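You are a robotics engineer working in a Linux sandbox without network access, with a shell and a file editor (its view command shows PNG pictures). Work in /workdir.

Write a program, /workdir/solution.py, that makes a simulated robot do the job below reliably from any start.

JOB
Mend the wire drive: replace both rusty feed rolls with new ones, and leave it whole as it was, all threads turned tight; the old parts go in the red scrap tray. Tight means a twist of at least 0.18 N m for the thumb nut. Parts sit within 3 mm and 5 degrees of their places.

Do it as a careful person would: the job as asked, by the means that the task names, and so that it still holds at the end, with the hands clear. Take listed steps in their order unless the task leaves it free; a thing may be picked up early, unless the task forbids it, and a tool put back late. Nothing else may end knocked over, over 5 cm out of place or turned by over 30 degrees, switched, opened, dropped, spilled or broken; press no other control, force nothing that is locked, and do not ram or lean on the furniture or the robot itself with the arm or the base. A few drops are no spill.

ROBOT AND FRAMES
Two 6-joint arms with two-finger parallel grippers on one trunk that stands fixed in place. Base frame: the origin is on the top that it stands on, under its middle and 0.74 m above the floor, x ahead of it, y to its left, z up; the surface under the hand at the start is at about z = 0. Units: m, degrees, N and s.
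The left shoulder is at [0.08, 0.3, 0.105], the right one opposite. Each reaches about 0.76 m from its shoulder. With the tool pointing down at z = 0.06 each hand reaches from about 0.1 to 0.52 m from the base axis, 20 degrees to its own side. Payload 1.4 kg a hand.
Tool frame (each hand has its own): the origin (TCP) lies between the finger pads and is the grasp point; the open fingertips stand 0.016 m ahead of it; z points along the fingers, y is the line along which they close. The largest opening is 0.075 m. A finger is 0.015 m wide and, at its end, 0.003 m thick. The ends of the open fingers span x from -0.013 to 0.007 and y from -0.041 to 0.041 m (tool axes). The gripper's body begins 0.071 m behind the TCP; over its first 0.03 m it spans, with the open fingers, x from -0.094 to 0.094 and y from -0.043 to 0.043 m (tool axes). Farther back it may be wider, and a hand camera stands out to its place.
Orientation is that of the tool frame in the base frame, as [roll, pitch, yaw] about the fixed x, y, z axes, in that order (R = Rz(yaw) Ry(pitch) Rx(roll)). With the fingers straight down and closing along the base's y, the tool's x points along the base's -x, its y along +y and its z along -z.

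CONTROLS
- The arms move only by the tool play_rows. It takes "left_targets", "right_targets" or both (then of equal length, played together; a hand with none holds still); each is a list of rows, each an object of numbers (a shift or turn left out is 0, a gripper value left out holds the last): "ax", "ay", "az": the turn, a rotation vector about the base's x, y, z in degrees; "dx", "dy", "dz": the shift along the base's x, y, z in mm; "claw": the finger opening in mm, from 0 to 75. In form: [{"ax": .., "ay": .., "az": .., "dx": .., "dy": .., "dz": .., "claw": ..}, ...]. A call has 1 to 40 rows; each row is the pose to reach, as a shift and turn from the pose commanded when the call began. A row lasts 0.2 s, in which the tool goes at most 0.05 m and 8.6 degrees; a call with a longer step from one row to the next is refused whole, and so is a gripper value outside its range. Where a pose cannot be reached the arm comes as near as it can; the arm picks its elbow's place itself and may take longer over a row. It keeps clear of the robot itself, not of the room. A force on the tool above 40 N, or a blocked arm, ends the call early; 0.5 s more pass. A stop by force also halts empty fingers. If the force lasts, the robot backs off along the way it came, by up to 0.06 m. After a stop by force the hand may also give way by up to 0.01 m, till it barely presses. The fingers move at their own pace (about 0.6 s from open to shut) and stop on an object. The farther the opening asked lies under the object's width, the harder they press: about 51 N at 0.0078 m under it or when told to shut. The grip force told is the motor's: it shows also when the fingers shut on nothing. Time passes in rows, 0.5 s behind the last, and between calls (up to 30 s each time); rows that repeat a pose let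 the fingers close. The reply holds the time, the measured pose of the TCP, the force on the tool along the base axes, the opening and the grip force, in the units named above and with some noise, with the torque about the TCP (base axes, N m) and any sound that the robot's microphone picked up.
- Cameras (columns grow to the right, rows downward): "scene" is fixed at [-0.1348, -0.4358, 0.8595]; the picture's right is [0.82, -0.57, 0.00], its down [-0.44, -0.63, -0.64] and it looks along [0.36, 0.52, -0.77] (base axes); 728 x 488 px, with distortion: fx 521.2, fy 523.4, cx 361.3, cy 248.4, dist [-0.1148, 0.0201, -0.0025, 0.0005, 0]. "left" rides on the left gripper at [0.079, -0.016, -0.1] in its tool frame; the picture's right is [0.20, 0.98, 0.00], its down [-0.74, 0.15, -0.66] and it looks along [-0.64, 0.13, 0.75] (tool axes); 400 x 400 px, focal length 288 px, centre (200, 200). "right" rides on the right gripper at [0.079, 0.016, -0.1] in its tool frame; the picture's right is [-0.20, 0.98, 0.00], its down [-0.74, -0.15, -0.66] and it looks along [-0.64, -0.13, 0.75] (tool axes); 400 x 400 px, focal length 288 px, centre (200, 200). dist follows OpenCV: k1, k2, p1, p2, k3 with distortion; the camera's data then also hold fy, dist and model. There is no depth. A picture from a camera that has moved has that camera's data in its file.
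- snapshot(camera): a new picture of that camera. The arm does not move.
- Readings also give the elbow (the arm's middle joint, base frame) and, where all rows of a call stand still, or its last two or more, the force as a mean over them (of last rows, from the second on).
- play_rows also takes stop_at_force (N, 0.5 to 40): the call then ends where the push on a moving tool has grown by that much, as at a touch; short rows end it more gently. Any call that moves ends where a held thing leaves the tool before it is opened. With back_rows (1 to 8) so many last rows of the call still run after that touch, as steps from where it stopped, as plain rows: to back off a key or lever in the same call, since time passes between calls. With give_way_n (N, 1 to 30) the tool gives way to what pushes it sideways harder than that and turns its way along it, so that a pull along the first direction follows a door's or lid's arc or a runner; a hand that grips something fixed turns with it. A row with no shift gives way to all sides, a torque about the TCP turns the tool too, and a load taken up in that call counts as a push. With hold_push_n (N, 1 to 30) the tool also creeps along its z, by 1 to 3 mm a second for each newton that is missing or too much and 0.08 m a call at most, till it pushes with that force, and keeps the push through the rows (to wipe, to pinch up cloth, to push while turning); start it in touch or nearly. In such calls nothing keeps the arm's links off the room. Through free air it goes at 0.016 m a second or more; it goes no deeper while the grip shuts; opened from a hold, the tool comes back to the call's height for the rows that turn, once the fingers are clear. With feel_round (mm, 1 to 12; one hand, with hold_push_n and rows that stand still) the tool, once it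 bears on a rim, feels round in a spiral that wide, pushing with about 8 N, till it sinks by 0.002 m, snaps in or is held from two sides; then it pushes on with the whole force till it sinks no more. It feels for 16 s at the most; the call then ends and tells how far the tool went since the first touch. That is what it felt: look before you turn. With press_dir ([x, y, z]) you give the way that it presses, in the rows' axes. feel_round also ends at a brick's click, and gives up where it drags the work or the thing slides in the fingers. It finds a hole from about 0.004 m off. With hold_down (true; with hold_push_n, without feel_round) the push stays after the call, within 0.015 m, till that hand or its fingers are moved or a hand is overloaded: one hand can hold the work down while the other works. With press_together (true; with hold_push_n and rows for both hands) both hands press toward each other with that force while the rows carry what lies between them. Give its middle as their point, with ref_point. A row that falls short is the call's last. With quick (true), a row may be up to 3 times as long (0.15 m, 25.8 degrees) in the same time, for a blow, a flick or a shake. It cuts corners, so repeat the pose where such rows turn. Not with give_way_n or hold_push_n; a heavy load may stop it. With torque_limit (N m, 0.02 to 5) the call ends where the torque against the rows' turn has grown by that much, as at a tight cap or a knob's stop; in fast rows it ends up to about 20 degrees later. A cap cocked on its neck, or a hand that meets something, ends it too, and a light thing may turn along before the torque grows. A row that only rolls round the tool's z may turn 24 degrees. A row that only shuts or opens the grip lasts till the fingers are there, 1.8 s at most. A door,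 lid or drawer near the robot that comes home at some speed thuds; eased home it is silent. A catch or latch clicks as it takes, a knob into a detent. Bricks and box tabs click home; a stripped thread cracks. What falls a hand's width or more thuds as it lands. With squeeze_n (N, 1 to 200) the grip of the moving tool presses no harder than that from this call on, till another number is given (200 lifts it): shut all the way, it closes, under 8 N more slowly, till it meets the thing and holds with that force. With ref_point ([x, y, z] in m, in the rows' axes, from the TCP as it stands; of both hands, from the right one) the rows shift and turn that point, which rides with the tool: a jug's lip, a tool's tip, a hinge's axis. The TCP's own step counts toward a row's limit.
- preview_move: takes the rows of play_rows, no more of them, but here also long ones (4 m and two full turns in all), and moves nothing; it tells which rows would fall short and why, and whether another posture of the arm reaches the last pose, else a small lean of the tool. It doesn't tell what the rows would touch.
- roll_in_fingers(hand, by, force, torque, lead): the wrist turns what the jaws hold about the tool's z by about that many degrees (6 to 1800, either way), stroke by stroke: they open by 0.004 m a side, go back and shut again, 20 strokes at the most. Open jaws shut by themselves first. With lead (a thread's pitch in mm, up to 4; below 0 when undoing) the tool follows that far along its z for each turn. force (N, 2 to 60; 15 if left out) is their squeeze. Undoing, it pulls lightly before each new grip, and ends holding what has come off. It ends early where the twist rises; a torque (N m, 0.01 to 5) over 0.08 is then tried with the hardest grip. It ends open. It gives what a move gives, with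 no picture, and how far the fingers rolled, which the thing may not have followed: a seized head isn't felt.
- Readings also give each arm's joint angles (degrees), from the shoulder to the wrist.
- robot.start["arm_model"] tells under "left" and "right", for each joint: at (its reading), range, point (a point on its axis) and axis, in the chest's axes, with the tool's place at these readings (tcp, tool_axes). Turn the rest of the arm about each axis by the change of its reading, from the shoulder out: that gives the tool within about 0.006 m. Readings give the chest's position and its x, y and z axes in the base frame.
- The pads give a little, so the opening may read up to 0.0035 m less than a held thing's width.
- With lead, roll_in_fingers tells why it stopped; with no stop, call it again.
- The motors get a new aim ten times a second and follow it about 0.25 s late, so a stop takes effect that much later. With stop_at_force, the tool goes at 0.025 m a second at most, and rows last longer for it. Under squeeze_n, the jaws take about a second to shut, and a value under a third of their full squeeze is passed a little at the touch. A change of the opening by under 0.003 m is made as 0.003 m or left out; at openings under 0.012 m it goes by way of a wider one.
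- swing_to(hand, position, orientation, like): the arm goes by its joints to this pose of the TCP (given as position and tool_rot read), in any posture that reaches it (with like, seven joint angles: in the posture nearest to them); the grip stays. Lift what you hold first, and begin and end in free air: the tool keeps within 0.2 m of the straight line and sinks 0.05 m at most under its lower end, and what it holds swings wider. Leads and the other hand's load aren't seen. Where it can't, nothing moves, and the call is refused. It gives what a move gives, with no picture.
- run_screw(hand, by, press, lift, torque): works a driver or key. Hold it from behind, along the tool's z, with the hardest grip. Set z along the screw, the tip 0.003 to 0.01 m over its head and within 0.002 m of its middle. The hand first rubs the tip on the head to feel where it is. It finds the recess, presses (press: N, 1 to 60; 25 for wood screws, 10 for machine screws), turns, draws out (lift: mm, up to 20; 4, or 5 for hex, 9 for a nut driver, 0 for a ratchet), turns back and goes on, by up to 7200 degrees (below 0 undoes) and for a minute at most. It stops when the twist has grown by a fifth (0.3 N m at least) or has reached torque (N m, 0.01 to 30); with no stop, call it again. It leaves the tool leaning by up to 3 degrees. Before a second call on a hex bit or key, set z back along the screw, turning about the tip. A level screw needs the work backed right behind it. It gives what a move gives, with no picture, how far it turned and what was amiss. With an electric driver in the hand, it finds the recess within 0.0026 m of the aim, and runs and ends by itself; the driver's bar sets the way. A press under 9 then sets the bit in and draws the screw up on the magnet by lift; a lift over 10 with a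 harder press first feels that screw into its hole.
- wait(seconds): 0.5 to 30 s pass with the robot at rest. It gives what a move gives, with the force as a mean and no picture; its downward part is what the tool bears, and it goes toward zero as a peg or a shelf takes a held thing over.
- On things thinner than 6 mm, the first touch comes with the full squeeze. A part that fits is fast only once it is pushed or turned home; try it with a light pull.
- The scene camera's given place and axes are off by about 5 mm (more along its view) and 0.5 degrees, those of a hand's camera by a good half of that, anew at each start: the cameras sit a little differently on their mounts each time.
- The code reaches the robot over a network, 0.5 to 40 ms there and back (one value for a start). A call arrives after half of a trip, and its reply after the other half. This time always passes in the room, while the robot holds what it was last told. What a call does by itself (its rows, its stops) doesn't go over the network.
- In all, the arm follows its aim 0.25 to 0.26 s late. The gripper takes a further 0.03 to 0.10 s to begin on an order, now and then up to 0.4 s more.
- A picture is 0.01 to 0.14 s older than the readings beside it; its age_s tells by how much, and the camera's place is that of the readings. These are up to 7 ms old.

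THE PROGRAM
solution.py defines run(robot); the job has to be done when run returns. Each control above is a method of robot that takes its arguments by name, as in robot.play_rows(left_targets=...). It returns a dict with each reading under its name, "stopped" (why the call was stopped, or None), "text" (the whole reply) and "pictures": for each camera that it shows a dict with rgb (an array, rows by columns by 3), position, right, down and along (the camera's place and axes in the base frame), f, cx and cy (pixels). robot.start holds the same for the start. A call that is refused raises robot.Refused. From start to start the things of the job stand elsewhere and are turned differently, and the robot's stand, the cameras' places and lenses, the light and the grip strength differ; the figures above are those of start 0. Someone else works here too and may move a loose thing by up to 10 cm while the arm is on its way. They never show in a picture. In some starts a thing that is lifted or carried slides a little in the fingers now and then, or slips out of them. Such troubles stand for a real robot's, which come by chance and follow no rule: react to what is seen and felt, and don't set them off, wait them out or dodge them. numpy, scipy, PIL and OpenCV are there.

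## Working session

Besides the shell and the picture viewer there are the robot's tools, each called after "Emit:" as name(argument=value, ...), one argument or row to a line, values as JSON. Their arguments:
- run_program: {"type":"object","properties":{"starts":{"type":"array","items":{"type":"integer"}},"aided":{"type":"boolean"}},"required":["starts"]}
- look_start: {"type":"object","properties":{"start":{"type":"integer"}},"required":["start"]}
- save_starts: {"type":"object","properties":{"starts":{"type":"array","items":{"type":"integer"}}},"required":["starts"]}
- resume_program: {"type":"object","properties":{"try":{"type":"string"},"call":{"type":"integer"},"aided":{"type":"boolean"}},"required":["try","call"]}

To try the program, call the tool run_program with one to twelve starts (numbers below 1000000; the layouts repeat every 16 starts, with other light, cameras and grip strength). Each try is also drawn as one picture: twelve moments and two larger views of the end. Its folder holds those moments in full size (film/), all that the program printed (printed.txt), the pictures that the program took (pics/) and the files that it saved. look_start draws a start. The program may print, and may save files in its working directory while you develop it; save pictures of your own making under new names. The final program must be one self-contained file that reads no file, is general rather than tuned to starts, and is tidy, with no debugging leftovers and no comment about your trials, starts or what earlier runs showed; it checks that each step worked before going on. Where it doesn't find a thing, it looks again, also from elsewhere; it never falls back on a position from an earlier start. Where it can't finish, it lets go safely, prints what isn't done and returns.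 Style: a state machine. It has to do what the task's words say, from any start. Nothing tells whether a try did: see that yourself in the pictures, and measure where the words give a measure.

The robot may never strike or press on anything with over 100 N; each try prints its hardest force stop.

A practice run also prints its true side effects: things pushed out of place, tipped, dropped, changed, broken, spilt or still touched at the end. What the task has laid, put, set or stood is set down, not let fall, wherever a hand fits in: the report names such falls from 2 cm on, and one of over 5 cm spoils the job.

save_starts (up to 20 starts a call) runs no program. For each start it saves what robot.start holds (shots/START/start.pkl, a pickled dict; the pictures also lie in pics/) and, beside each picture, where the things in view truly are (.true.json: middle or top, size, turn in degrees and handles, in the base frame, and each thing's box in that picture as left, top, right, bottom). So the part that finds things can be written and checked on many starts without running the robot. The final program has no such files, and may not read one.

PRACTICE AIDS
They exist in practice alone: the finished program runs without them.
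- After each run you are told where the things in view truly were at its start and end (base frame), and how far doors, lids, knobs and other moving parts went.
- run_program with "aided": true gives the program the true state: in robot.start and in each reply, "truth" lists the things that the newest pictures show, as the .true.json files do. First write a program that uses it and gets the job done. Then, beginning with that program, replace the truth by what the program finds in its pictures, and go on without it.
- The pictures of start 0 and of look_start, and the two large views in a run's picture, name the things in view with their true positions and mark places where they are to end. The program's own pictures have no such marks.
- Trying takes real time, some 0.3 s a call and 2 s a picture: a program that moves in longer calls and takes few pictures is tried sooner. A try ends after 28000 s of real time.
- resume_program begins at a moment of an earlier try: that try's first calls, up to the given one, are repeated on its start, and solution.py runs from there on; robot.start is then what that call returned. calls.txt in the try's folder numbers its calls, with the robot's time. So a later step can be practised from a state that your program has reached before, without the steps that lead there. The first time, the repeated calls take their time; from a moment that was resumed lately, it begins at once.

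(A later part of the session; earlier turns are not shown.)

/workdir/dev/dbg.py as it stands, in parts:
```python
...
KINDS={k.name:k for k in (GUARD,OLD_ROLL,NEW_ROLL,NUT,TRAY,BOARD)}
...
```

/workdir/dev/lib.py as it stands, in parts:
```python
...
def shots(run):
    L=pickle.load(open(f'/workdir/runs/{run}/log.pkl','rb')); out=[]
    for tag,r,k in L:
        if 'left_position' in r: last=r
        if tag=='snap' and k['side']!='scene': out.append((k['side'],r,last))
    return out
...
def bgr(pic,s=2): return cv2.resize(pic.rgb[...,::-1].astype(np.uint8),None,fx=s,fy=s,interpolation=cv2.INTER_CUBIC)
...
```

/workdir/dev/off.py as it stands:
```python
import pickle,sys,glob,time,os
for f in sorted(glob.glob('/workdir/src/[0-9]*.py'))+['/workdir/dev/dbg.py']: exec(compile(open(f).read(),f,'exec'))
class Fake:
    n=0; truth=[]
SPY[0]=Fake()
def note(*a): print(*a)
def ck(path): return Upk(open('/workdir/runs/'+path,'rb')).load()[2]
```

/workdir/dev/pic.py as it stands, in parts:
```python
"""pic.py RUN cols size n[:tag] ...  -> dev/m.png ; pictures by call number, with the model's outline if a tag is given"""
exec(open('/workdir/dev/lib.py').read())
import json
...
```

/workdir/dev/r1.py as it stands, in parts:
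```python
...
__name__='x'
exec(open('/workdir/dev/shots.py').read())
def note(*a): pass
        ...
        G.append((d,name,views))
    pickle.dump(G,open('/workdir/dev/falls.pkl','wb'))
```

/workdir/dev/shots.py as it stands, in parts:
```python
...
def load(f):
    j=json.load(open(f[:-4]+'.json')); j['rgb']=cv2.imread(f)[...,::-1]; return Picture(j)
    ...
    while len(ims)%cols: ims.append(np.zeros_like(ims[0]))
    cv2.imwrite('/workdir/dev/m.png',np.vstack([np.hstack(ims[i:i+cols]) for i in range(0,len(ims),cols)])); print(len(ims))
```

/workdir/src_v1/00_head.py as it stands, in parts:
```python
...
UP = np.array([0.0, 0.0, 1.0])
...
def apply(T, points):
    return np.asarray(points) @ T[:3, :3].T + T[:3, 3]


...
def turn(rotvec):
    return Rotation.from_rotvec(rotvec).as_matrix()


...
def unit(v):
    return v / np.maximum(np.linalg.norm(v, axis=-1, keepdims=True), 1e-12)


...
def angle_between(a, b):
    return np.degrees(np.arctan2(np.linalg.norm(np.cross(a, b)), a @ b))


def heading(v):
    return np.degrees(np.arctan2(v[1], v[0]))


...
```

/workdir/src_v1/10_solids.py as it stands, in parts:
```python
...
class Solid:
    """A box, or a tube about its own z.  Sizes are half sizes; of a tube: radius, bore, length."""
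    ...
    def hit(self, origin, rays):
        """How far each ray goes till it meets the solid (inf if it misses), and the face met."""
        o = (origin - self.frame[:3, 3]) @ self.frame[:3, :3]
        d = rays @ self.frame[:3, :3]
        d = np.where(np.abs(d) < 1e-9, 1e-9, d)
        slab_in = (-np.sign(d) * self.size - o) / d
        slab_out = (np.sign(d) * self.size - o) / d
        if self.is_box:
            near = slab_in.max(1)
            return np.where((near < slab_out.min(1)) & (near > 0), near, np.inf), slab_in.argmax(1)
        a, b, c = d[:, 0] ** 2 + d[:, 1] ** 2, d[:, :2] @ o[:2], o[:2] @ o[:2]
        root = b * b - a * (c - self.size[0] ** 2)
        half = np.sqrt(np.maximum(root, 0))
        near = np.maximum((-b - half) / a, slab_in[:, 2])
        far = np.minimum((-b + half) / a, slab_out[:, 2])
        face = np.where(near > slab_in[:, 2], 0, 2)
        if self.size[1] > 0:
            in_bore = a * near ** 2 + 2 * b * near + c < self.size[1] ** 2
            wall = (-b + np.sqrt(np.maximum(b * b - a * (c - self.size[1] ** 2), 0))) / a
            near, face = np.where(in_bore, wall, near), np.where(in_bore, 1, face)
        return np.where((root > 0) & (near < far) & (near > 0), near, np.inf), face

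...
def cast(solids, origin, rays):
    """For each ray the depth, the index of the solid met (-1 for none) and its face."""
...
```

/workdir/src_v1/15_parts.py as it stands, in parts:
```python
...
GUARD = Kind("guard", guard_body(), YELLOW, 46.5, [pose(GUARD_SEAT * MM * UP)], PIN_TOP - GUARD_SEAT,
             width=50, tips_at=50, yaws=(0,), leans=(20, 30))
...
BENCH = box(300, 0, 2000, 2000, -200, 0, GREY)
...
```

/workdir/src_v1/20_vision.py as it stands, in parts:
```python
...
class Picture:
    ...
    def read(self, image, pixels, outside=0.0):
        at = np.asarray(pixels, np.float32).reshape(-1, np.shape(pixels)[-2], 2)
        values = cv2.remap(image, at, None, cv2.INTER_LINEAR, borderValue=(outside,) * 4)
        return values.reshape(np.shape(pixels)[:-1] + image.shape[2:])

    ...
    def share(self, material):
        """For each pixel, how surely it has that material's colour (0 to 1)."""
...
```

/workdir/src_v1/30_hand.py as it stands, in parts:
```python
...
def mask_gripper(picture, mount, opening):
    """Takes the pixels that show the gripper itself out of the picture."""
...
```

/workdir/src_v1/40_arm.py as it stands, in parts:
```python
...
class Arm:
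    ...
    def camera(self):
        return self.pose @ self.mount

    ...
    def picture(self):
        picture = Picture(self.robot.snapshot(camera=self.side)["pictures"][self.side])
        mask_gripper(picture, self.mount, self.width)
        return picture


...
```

```bash
cd /workdir && python3 - <<'EOF'
exec(open('dev/ed.py').read())
print(open('dev/ed.py').read())
EOF
python3 - <<'EOF'
import re
p='/workdir/src/10_solids.py'; s=open(p).read()
s=s.replace("a, b, c = d[:, 0] ** 2 + d[:, 1] ** 2, d[:, :2] @ o[:2], o[:2] @ o[:2]","a, b, c = (u[..., 0] * v[..., 0] + u[..., 1] * v[..., 1] for u, v in ((d, d), (d, o), (o, o)))")
open(p,'w').write(s)
EOF
cat > dev/r2.py <<'EOF'
import sys
B=sys.argv[1:]; sys.argv=sys.argv[:1]
__name__='x'
exec(open('/workdir/dev/shots.py').read())
exec(open('/workdir/dev/lib.py').read().split("def bgr")[1].join(["def bgr",""]))
def note(*a): pass
G=pickle.load(open('/workdir/dev/falls.pkl','rb'))
class Sight:
    def __init__(self, picture, camera, kind, known):
        self.picture, self.camera, self.kind, self.known = picture, camera, kind, known
        pixels = np.stack(np.meshgrid(*(np.arange(0, n, 2) for n in picture.size)), -1)
        self.rays = unit(picture.rays(pixels)) @ camera[:3, :3].T
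        self.depth, index, _ = cast(known + [BENCH], camera[:3, 3], self.rays)
        alike = np.isin(index, [i for i, s in enumerate(known) if s.material == kind.colour]).reshape(pixels.shape[:2])
        self.counts = picture.free[::2, ::2] & ~ndimage.binary_dilation(alike, iterations=1)
        self.shown = (picture.share(kind.colour)[::2, ::2] > 0.5) & self.counts
    def blobs(self):
        kind=self.kind
        solid=ndimage.binary_opening(ndimage.binary_closing(self.shown))
        labels, count = ndimage.label(ndimage.binary_dilation(solid,iterations=2))
        out=[]
        for label in range(1,count+1):
            on=((labels==label)&self.shown).ravel()
            ray=unit(self.rays[on].mean(0))
            if ray[2]>-0.2: continue
            depth=np.percentile(self.depth[on],30)+kind.top/2/ray[2]
            area=on.sum()*(2*depth/self.picture.focal[0])**2
            out.append((area/kind.radius**2,self.camera[:3,3]+depth*ray))
        return sorted(out,key=lambda o:-o[0])
    def focus(self, point):
        to=point-self.camera[:3,3]
        near=np.flatnonzero(self.counts.ravel()&(np.linalg.norm(np.cross(self.rays,to),axis=1)<1.3*self.kind.radius+0.012))
        self.near=np.random.default_rng(0).permutation(near)[:600]
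    def overlap(self, poses):
        kind=self.kind; n=len(self.near)
        back=poses[:,:3,:3]
        origins=np.repeat(np.einsum('ni,nij->nj',self.camera[:3,3]-poses[:,:3,3],back),n,0)
        rays=(self.rays[self.near]@back).reshape(-1,3)
        depth,index,_=cast(kind.solids,origins,rays)
        coloured=np.array([s.material==kind.colour for s in kind.solids]+[False])
        hit=coloured[index].reshape(-1,n)&(depth.reshape(-1,n)<self.depth[self.near]+0.008)
        shown=self.shown.ravel()[self.near]
        return (hit&shown).sum(1)/np.maximum((hit|shown).sum(1),1)
def sights(name,views):
    out=[]
    for v in views:
        pic=load(v['f']); mask_gripper(pic,v['mount'],v['width'])
        out.append(Sight(pic,v['camera'],KINDS[name],[Solid(*s) for s in v['known']]))
    return out
if B and B[0]=='masks':
    ims=[]
    for d,name,views in G:
        if name!=B[1].replace('_',' '): continue
        c=np.array(views[0]['truth'][0])
        for v,s in zip(views,sights(name,views)):
            bl=s.blobs()
            print(d[-7:],v['n'],[('%.2f'%a,((p-c)*1e3).astype(int)) for a,p in bl if a>0.1][:5])
            im=cv2.resize(bgr(s.picture,1),(200,200),interpolation=cv2.INTER_AREA); im=(255*(im/255.)**0.7).astype(np.uint8); im[s.shown]=(0,0,255); im[~s.counts]//=2; ims.append(im[:150])
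    while len(ims)%6: ims.append(ims[0]*0)
    cv2.imwrite('/workdir/dev/m.png',np.vstack([np.hstack(ims[i:i+6]) for i in range(0,len(ims),6)]))
EOF
time python3 dev/r2.py masks thumb_nut
```

```text
def sub(p,a,b,n=1):
    p='/workdir/'+p; s=open(p).read(); assert a in s,(p,a); open(p,'w').write(s.replace(a,b) if n==0 else s.replace(a,b,n))
def between(p,a,b,new):
    p='/workdir/'+p; s=open(p).read(); i=s.index(a); j=s.index(b,i+1) if b else len(s); open(p,'w').write(s[:i]+new+s[j:])

start10 135 [('11.24', array([ 459, -124, -100])), ('5.73', array([15,  1, -5])), ('5.26', array([ 541,   35, -105])), ('0.83', array([  16,  222, -105])), ('0.70', array([  20, -105,  -26]))]
start10 137 [('5.63', array([ 381,  678, -102])), ('4.90', array([16,  0, -2])), ('3.40', array([ 50, -41, -30])), ('0.81', array([ 137,  191, -106])), ('0.78', array([ 84, -16, -28]))]
start10 140 [('30.24', array([ 106, -253,  -89])), ('7.01', array([ 474, -186, -100])), ('5.97', array([ 556,  -36, -104])), ('2.31', array([ 4,  2, -4])), ('2.04', array([  21, -211, -106]))]
start10 232 [('12.61', array([ 464, -124, -100])), ('5.58', array([15,  0, -5])), ('4.12', array([  9, -65,  -4])), ('2.68', array([ 540,   30, -106])), ('0.65', array([ 369, -106, -107]))]
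start10 234 [('5.83', array([368, 653, -96])), ('4.96', array([15,  0, -2])), ('3.55', array([ 49, -37, -29])), ('3.10', array([ 15, -63,  -5])), ('1.59', array([ 77, -14, -20]))]
start10 237 [('29.39', array([ 104, -254,  -89])), ('7.17', array([ 474, -184, -100])), ('5.97', array([ 554,  -37, -104])), ('4.31', array([  9, -66,  -4])), ('2.58', array([  16, -210, -105]))]
start11 168 [('4.90', array([ 5,  6, -2])), ('1.66', array([ 84, -62,  85])), ('0.33', array([ 82, 102,   7])), ('0.20', array([ 58, -63,  78])), ('0.17', array([  52, -113,   71]))]
start11 170 [('4.94', array([ 7,  6, -2])), ('1.43', array([ 84, -64,  86])), ('0.25', array([82, 90,  9])), ('0.22', array([  56, -111,   86])), ('0.15', array([ 60, -64,  78]))]
start11 172 [('6.78', array([ 123, -128,   75])), ('1.99', array([105, -97,  98])), ('1.20', array([-14,   5,  -4])), ('0.83', array([186, 324,  -6])), ('0.11', array([  78, -173,   96]))]
start11 259 [('4.79', array([ 7,  5, -2])), ('1.53', array([ 84, -64,  85])), ('0.23', array([  55, -109,   86])), ('0.19', array([ 59, -64,  78])), ('0.14', array([-21,  14,  -6]))]
start11 261 [('4.97', array([ 7,  5, -2])), ('1.47', array([ 84, -64,  85])), ('0.26', array([ 82, 102,   9])), ('0.22', array([  55, -110,   86])), ('0.13', array([  66, -107,   98]))]
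start11 263 [('6.94', array([ 120, -130,   75])), ('2.08', array([103, -98,  98])), ('1.26', array([-15,   5,  -5])), ('0.49', array([  80, -164,   98])), ('0.14', array([ 77, -62,  84]))]
start12 139 [('11.81', array([ 520, -128, -101])), ('5.59', array([12, -1, -4])), ('1.23', array([  11,  215, -104])), ('1.22', array([ 585,   18, -106])), ('0.56', array([  24, -107,  -28]))]
start12 141 [('16.70', array([-278,  737,  -91])), ('11.49', array([-150,   86, -103])), ('5.88', array([380, 728, -99])), ('4.29', array([10, -3, -2])), ('0.90', array([ 50, -33, -30]))]
start12 144 [('5.34', array([ 528, -184, -100])), ('4.36', array([ 606,  -39, -104])), ('2.58', array([ 2, -1, -4])), ('1.20', array([ -17, -159,  -94])), ('0.81', array([  19, -217, -107]))]
start12 226 [('11.62', array([ 527, -126, -100])), ('5.70', array([13, -1, -5])), ('5.30', array([ 255,  689, -104])), ('0.82', array([  11,  217, -104])), ('0.73', array([  18, -108,  -26]))]
start12 228 [('17.36', array([-277,  739,  -91])), ('11.18', array([-150,   88, -103])), ('6.68', array([354, 677, -96])), ('4.43', array([11, -3, -3])), ('2.41', array([ 281,  645, -102]))]
start12 231 [('4.79', array([ 538, -190, -102])), ('4.27', array([ 616,  -41, -103])), ('2.44', array([ 4,  0, -5])), ('1.79', array([ -17, -159,  -95])), ('1.18', array([  -9, -143, -107]))]
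_start3 154 [('5.08', array([-15,  -7,   0])), ('2.77', array([ 52, -88,   1])), ('0.85', array([-30, -36,   0])), ('0.60', array([-96, -37,  -1])), ('0.16', array([-73, -18,  92]))]
_start3 156 [('4.11', array([ 41, -80,   1])), ('1.08', array([-68, -38,  77])), ('0.53', array([-10,   8,  -1])), ('0.32', array([ 26, 114,   0])), ('0.11', array([-82, -44,  94]))]
_start3 158 [('20.11', array([  8, -39,   7])), ('0.96', array([ -17, -132,   78])), ('0.59', array([ 221, -135,   -1])), ('0.35', array([-92, -33,  -1])), ('0.32', array([ -68, -139,   77]))]
_start3 250 [('5.31', array([-11,  -6,   0])), ('2.78', array([ 54, -87,   1])), ('0.90', array([-26, -36,   0])), ('0.73', array([-89, -37,  -1])), ('0.38', array([ 114, -103,   -1]))]
_start3 252 [('3.71', array([ 48, -81,   2])), ('1.06', array([-65, -39,  77])), ('0.53', array([-6,  8, -1])), ('0.46', array([ 110, -105,    0])), ('0.33', array([ 31, 117,   0]))]
_start3 254 [('20.40', array([ 11, -39,   7])), ('0.90', array([ -14, -130,   78])), ('0.49', array([ 225, -135,   -1])), ('0.41', array([-90, -34,   0])), ('0.22', array([ -65, -138,   76]))]
_start4 139 [('4.84', array([ 350, -361, -101])), ('4.78', array([ 4, -4, -3])), ('3.38', array([ 182,   -6, -104])), ('3.25', array([ 405, -882, -107])), ('1.92', array([ 291, -808, -106]))]
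_start4 141 [('9.15', array([ 421, -332, -100])), ('3.65', array([ 0, -6, -5])), ('2.02', array([  87,  178, -103])), ('1.23', array([  7,  36, -24])), ('0.69', array([  12, -104,  -24]))]
_start4 143 [('6.94', array([ 340, -427, -101])), ('4.64', array([-258, -863, -101])), ('3.60', array([-189,  -73, -104])), ('2.49', array([ 143,   -9, -106])), ('2.20', array([ 2,  5, -4]))]
_start7 135 [('5.14', array([ 535, -221,  -78])), ('3.29', array([ 3, -1, -3])), ('1.08', array([ -21, -175,  -79])), ('0.83', array([ -39, -192,  -76])), ('0.47', array([38,  3,  0]))]
_start7 137 [('4.58', array([ 3, -4, -4])), ('1.80', array([109, 136, -75])), ('0.44', array([ 88, -24,  -6])), ('0.37', array([40, -3,  1])), ('0.10', array([ 34, -80,  -7]))]
_start7 139 [('6.60', array([ 499, -244,  -78])), ('5.95', array([ 399, -807,  -75])), ('3.22', array([ 1, -2, -5])), ('1.37', array([ 38,   8, -82])), ('0.68', array([ -35, -193,  -77]))]
_start7 228 [('5.08', array([ 530, -220,  -78])), ('3.27', array([ 3, -1, -3])), ('2.02', array([  36, -100,   21])), ('1.01', array([ -22, -175,  -79])), ('0.95', array([ -39, -192,  -76]))]
_start7 230 [('4.62', array([ 3, -4, -4])), ('3.81', array([  30, -100,   20])), ('1.83', array([108, 136, -76])), ('0.49', array([329,  43, -82])), ('0.40', array([ 89, -22,  -7]))]
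_start7 232 [('7.77', array([ 558, -298,  -78])), ('3.50', array([133, -21, -80])), ('3.01', array([ 1,  0, -4])), ('2.92', array([  32, -100,   22])), ('2.05', array([ 41,  11, -82]))]
_start8 168 [('3.95', array([ 2, -5, -5])), ('3.25', array([-107,  -42,  -80])), ('1.01', array([ 169, -758,  -82])), ('0.87', array([ -77, -167,  -80])), ('0.44', array([106,  32, -83]))]
_start8 170 [('6.15', array([ 621, -285,  -77])), ('5.23', array([ 731, -135,  -79])), ('2.17', array([-2, -3, -6])), ('0.82', array([124, 169, -81])), ('0.65', array([85,  3, -7]))]
_start8 172 [('4.41', array([ 2, -5, -3])), ('3.38', array([-98, -37, -78])), ('1.20', array([117, -61,  -4])), ('1.01', array([  69, -106,    1])), ('0.83', array([68, 50,  5]))]
_start8 266 [('3.81', array([ 2, -4, -5])), ('3.78', array([ 436, -859,  -82])), ('3.23', array([-107,  -41,  -80])), ('0.42', array([100,   6,  -7])), ('0.31', array([111,  33, -83]))]
_start8 268 [('7.01', array([ 623, -283,  -77])), ('5.71', array([ 740, -134,  -79])), ('2.19', array([-3, -2, -6])), ('0.69', array([124, 170, -81])), ('0.46', array([91,  5, -8]))]
_start8 270 [('4.18', array([ 3, -3, -3])), ('3.59', array([-98, -34, -79])), ('1.10', array([117, -59,  -4])), ('0.89', array([  69, -105,    1])), ('0.75', array([68, 51,  4]))]
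_start9 253 [('5.16', array([ 423, -463,  -72])), ('3.85', array([ 479, -347,  -75])), ('3.52', array([11,  6,  0])), ('0.78', array([-18,  -5,  -1])), ('0.63', array([  19, -282,  -78]))]
_start9 256 [('8.67', array([ 586, -312,  -73])), ('4.67', array([2, 5, 0])), ('1.64', array([-11, 151, -69])), ('0.34', array([ 13, -24,  16])), ('0.12', array([ 16, -83,  13]))]
_start9 259 [('20.10', array([ 93,  -9, -71])), ('6.90', array([ 5, 22,  3])), ('4.88', array([ 459, -488,  -74])), ('4.84', array([ 417, -595,  -72])), ('1.12', array([  -9, -113,    9]))]
_start9 357 [('5.09', array([ 428, -467,  -73])), ('4.26', array([ 479, -349,  -76])), ('3.53', array([11,  5,  0])), ('0.67', array([-17,  -6,  -1])), ('0.54', array([  19, -282,  -78]))]
_start9 360 [('8.18', array([ 583, -310,  -73])), ('4.47', array([3, 7, 0])), ('1.28', array([-15, 151, -69])), ('0.33', array([  18, -101,   -2])), ('0.28', array([ 13, -24,  15]))]
_start9 363 [('19.47', array([ 91,  -9, -72])), ('6.86', array([ 5, 22,  3])), ('5.61', array([ 459, -484,  -75])), ('4.81', array([ 415, -592,  -73])), ('0.92', array([  -9, -114,    6]))]
real	0m10.031s
user	0m10.149s
sys	0m0.068s
```

View /workdir/dev/m.png

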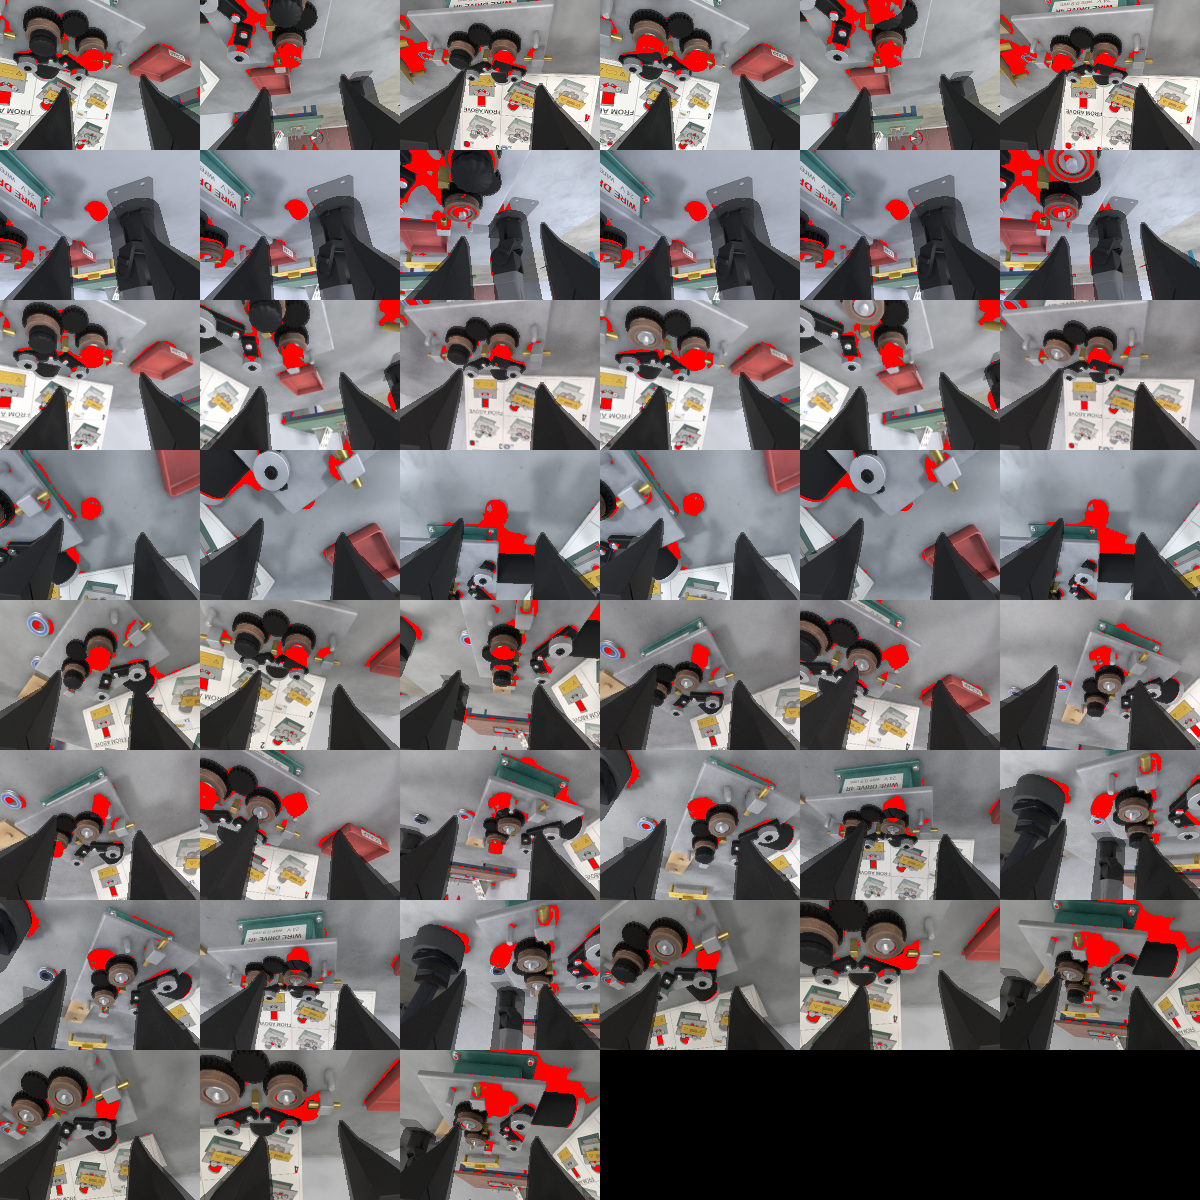

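```bash
cd /workdir && cat >> dev/r2.py <<'EOF'
def match_outlines(ss, kind, point):
    """Poses near a point whose silhouettes match the sights best."""
    random=np.random.default_rng(0)
    middle=np.array([0,0,kind.hull[:,2].max()/2]) if kind is not GUARD else np.array([0,0,0.046])
    for s in ss: s.focus(point)
    def poses(places,axes):
        T=np.tile(np.eye(4),(len(places),1,1)); T[:,:3,:3]=axes; T[:,:3,3]=places-axes@middle; return T
    def score(places,axes): return np.mean([s.overlap(poses(places,axes)) for s in ss],axis=0)
    size=0.005+0.1*kind.radius
    places=point+random.normal(0,size,(600,3)); axes=Rotation.random(600,random_state=0).as_matrix()
    best=np.argsort(-score(places,axes))[:24]; places,axes=places[best],axes[best]
    for k,step in enumerate(np.geomspace(1,0.1,16)):
        n=len(places); m=240//n
        dv=random.normal(0,step,(n,m,6))*random.random((n,m,1)); dv[:,0]=0
        P=(places[:,None]+size*dv[...,:3]).reshape(-1,3); A=turn(0.5*dv[...,3:].reshape(-1,3))@np.repeat(axes,m,0)
        sc=score(P,A).reshape(n,m); pick=np.arange(n)*m+sc.argmax(1); sc=sc.max(1)
        order=np.argsort(-sc)[:24 if k<4 else 12 if k<8 else 6]
        places,axes,sc=P[pick][order],A[pick][order],sc[order]
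    return poses(places,axes),sc
def centre(kind,T): return apply(T,[0,0,kind.hull[:,2].max()/2])
if B and B[0]=='fit':
    ims=[]; done=set()
    for d,name,views in G:
        if name not in [b.replace('_',' ') for b in B[1:]]: continue
        t=views[0]['truth']; c=np.array(t[0]); kind=KINDS[name]
        if (d,tuple(c)) in done: continue
        done.add((d,tuple(c)))
        t0=time.time(); ss=sights(name,views)
        point=min((p for a,p in ss[0].blobs() if a>0.2),key=lambda p:np.linalg.norm(p-c))
        Ts,sc=match_outlines(ss,kind,point)
        print(d[-7:],views[0]['n'],name,'true tilt',t[1],'yaw',t[2],'start',((point-c)*1e3).astype(int),'%.1fs'%(time.time()-t0))
        print('    ',' | '.join('%.2f t%.0f h%.0f %s'%(q,angle_between(T[:3,2],UP),heading(T[:3,2]),((centre(kind,T)-c)*1e3).astype(int)) for T,q in list(zip(Ts,sc))[:4]),'each',np.array([s.overlap(Ts[:1])[0] for s in ss])*100//1)
EOF
time python3 dev/r2.py fit thumb_nut guard rusty_roll new_roll
```

```text
_start0 44 guard true tilt 6 yaw -93.0 start [ 4 31 -2] 4.4s
     0.91 t4 h115 [-2  8 -1] | 0.91 t4 h125 [-1  6  0] | 0.89 t6 h113 [ 0  6 -2] | 0.89 t6 h101 [ 0  5 -1] each [93. 85. 94.]
start10 46 guard true tilt 58 yaw 157.0 start [-20   3  12] 3.7s
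     0.93 t53 h-113 [4 0 0] | 0.91 t53 h-114 [5 0 1] | 0.89 t55 h-113 [3 2 1] | 0.89 t53 h-114 [4 0 1] each [95. 94. 88.]
start10 135 thumb nut true tilt 0 yaw -95.0 start [15  1 -5] 1.3s
     0.72 t139 h45 [13  0 -3] | 0.72 t145 h49 [13  0 -2] | 0.72 t160 h40 [12  0 -2] | 0.72 t37 h-131 [13  0 -3] each [70. 70. 76.]
start10 256 rusty roll true tilt 33 yaw -87.0 start [12  0 -1] 1.5s
     0.91 t32 h-139 [13  0  0] | 0.90 t149 h42 [13  0  0] | 0.90 t27 h-148 [13  0 -1] | 0.90 t143 h40 [13  0 -1] each [90. 85. 94.]
start11 168 thumb nut true tilt 90 yaw -60.0 start [ 5  6 -2] 1.2s
     0.75 t114 h88 [  0 -12  12] | 0.75 t37 h-151 [  0 -14  13] | 0.74 t56 h-32 [  0 -13  13] | 0.71 t36 h-133 [ 2 -4  6] each [89. 80. 54.]
start11 283 rusty roll true tilt 0 yaw -148.0 start [0 0 0] 1.4s
     0.93 t7 h-86 [0 0 2] | 0.93 t177 h-178 [0 0 1] | 0.93 t179 h75 [0 0 2] | 0.92 t177 h24 [0 0 0] each [93. 94. 90.]
start11 333 new roll true tilt 0 yaw 6.0 start [ 0 -1  4] 2.3s
     0.73 t7 h-68 [ 0  1 -4] | 0.72 t5 h1 [ 0  0 -3] | 0.72 t3 h-173 [ 1  0 -4] | 0.70 t11 h-87 [ 0  2 -4] each [90. 90. 38.]
start12 46 guard true tilt 58 yaw -90.0 start [  7 -12   4] 4.0s
     0.80 t55 h-177 [ 6 -3 -3] | 0.75 t55 h-180 [14 -8  4] | 0.74 t51 h-174 [  8 -10   0] | 0.63 t155 h166 [12 -4  5] each [73. 75. 92.]
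start12 139 thumb nut true tilt 0 yaw -97.0 start [12 -1 -4] 1.4s
     0.79 t79 h-155 [10 -2 -2] | 0.79 t102 h26 [10 -2 -2] | 0.79 t19 h-135 [10 -2 -2] | 0.78 t99 h25 [10 -3 -2] each [73. 85. 78.]
start12 254 rusty roll true tilt 0 yaw -90.0 start [-1 -8  2] 1.4s
     0.76 t18 h54 [ 9 -2 -5] | 0.75 t160 h-137 [ 9 -2 -5] | 0.75 t16 h75 [10 -2 -5] | 0.75 t160 h-118 [ 9 -2 -5] each [79. 74. 73.]
start14 64 guard true tilt 44 yaw -108.0 start [14 10 -1] 4.1s
     0.98 t43 h-19 [-1 -3 -1] | 0.97 t44 h-18 [-2 -1  2] | 0.97 t44 h-18 [-2 -3  1] | 0.92 t42 h-14 [ 2 -2 -7] each [98. 97. 96.]
_start3 154 thumb nut true tilt 0 yaw -83.0 start [-15  -7   0] 1.3s
     0.67 t121 h-43 [-16  -7   7] | 0.66 t48 h123 [-16  -5   5] | 0.66 t168 h59 [-15  -7   4] | 0.66 t12 h-80 [-15  -7   5] each [74. 86. 39.]
_start3 276 rusty roll true tilt 0 yaw -90.0 start [-15  -2   2] 1.4s
     0.81 t3 h-76 [-12  -3  -1] | 0.80 t177 h129 [-12  -4  -2] | 0.80 t3 h71 [-12  -3  -1] | 0.80 t176 h136 [-12  -4  -2] each [96. 82. 63.]
_start4 139 thumb nut true tilt 0 yaw -101.0 start [ 4 -4 -3] 1.4s
     0.80 t10 h100 [ 2 -3 -1] | 0.80 t10 h107 [ 2 -3  0] | 0.80 t13 h77 [ 2 -3 -2] | 0.80 t24 h107 [ 2 -3 -2] each [81. 76. 82.]
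_start7 135 thumb nut true tilt 90 yaw 139.0 start [ 3 -1 -3] 1.4s
     0.76 t31 h156 [ 2 -3 -2] | 0.75 t80 h-135 [ 3 -2 -4] | 0.75 t15 h172 [ 2 -3 -3] | 0.75 t89 h-143 [ 4 -3 -5] each [77. 82. 68.]
_start7 251 rusty roll true tilt 32 yaw -93.0 start [ 0 -3 -1] 1.4s
     0.90 t137 h-33 [ 1 -4  0] | 0.90 t38 h143 [ 1 -3  0] | 0.90 t47 h148 [ 1 -3  0] | 0.89 t137 h-36 [ 1 -3  0] each [92. 87. 90.]
_start7 283 new roll true tilt 0 yaw 70.0 start [ 2 -6  7] 2.1s
     0.73 t2 h14 [ 0 -5 -1] | 0.71 t5 h-61 [ 0 -4 -1] | 0.70 t7 h-74 [ 0 -4 -1] | 0.68 t8 h81 [ 0 -5  0] each [52. 71. 95.]
_start8 168 thumb nut true tilt 90 yaw -147.0 start [ 2 -5 -5] 1.3s
     0.86 t88 h123 [ 1 -4 -1] | 0.85 t85 h-62 [ 2 -2 -1] | 0.85 t38 h81 [ 3 -5 -2] | 0.85 t38 h83 [ 2 -5 -2] each [88. 92. 75.]
_start8 288 rusty roll true tilt 0 yaw -89.0 start [-4  4  5] 1.5s
     0.87 t178 h-139 [ 0 -1  0] | 0.87 t2 h-147 [ 1 -2 -1] | 0.87 t2 h47 [ 0 -1  0] | 0.87 t177 h-132 [ 1 -3 -1] each [92. 90. 78.]
_start8 340 new roll true tilt 0 yaw 172.0 start [-1 -3 11] 2.1s
     0.82 t4 h126 [ 1 -1  0] | 0.82 t3 h127 [ 1 -1  0] | 0.81 t4 h-178 [ 1 -1  0] | 0.81 t5 h28 [ 0 -1  0] each [90. 75. 80.]
_start9 253 thumb nut true tilt 180 yaw 44.0 start [11  6  0] 1.3s
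     0.68 t10 h86 [6 9 0] | 0.68 t171 h-149 [6 9 0] | 0.67 t8 h59 [6 9 0] | 0.67 t22 h137 [ 7  7 -1] each [82. 57. 63.]
_start9 384 rusty roll true tilt 90 yaw -90.0 start [ 12  15 -11] 1.4s
     0.94 t90 h-179 [ 3 10  1] | 0.94 t90 h-179 [ 3 11  0] | 0.94 t90 h-179 [ 3 10  0] | 0.94 t90 h-179 [ 3 10  0] each [94. 94. 94.]
_start9 429 new roll true tilt 0 yaw 118.0 start [1 8 3] 2.0s
     0.84 t5 h29 [1 8 1] | 0.84 t5 h52 [0 8 2] | 0.84 t5 h8 [1 8 1] | 0.83 t5 h49 [0 8 1] each [91. 73. 88.]
real	0m45.659s
user	1m15.435s
sys	0m2.034s
```

```bash
cd /workdir && python3 dev/shots.py 026 "thumb nut" 230 24 "t[1]>0 or t[0][2]<0.05"
```

```text
30
```

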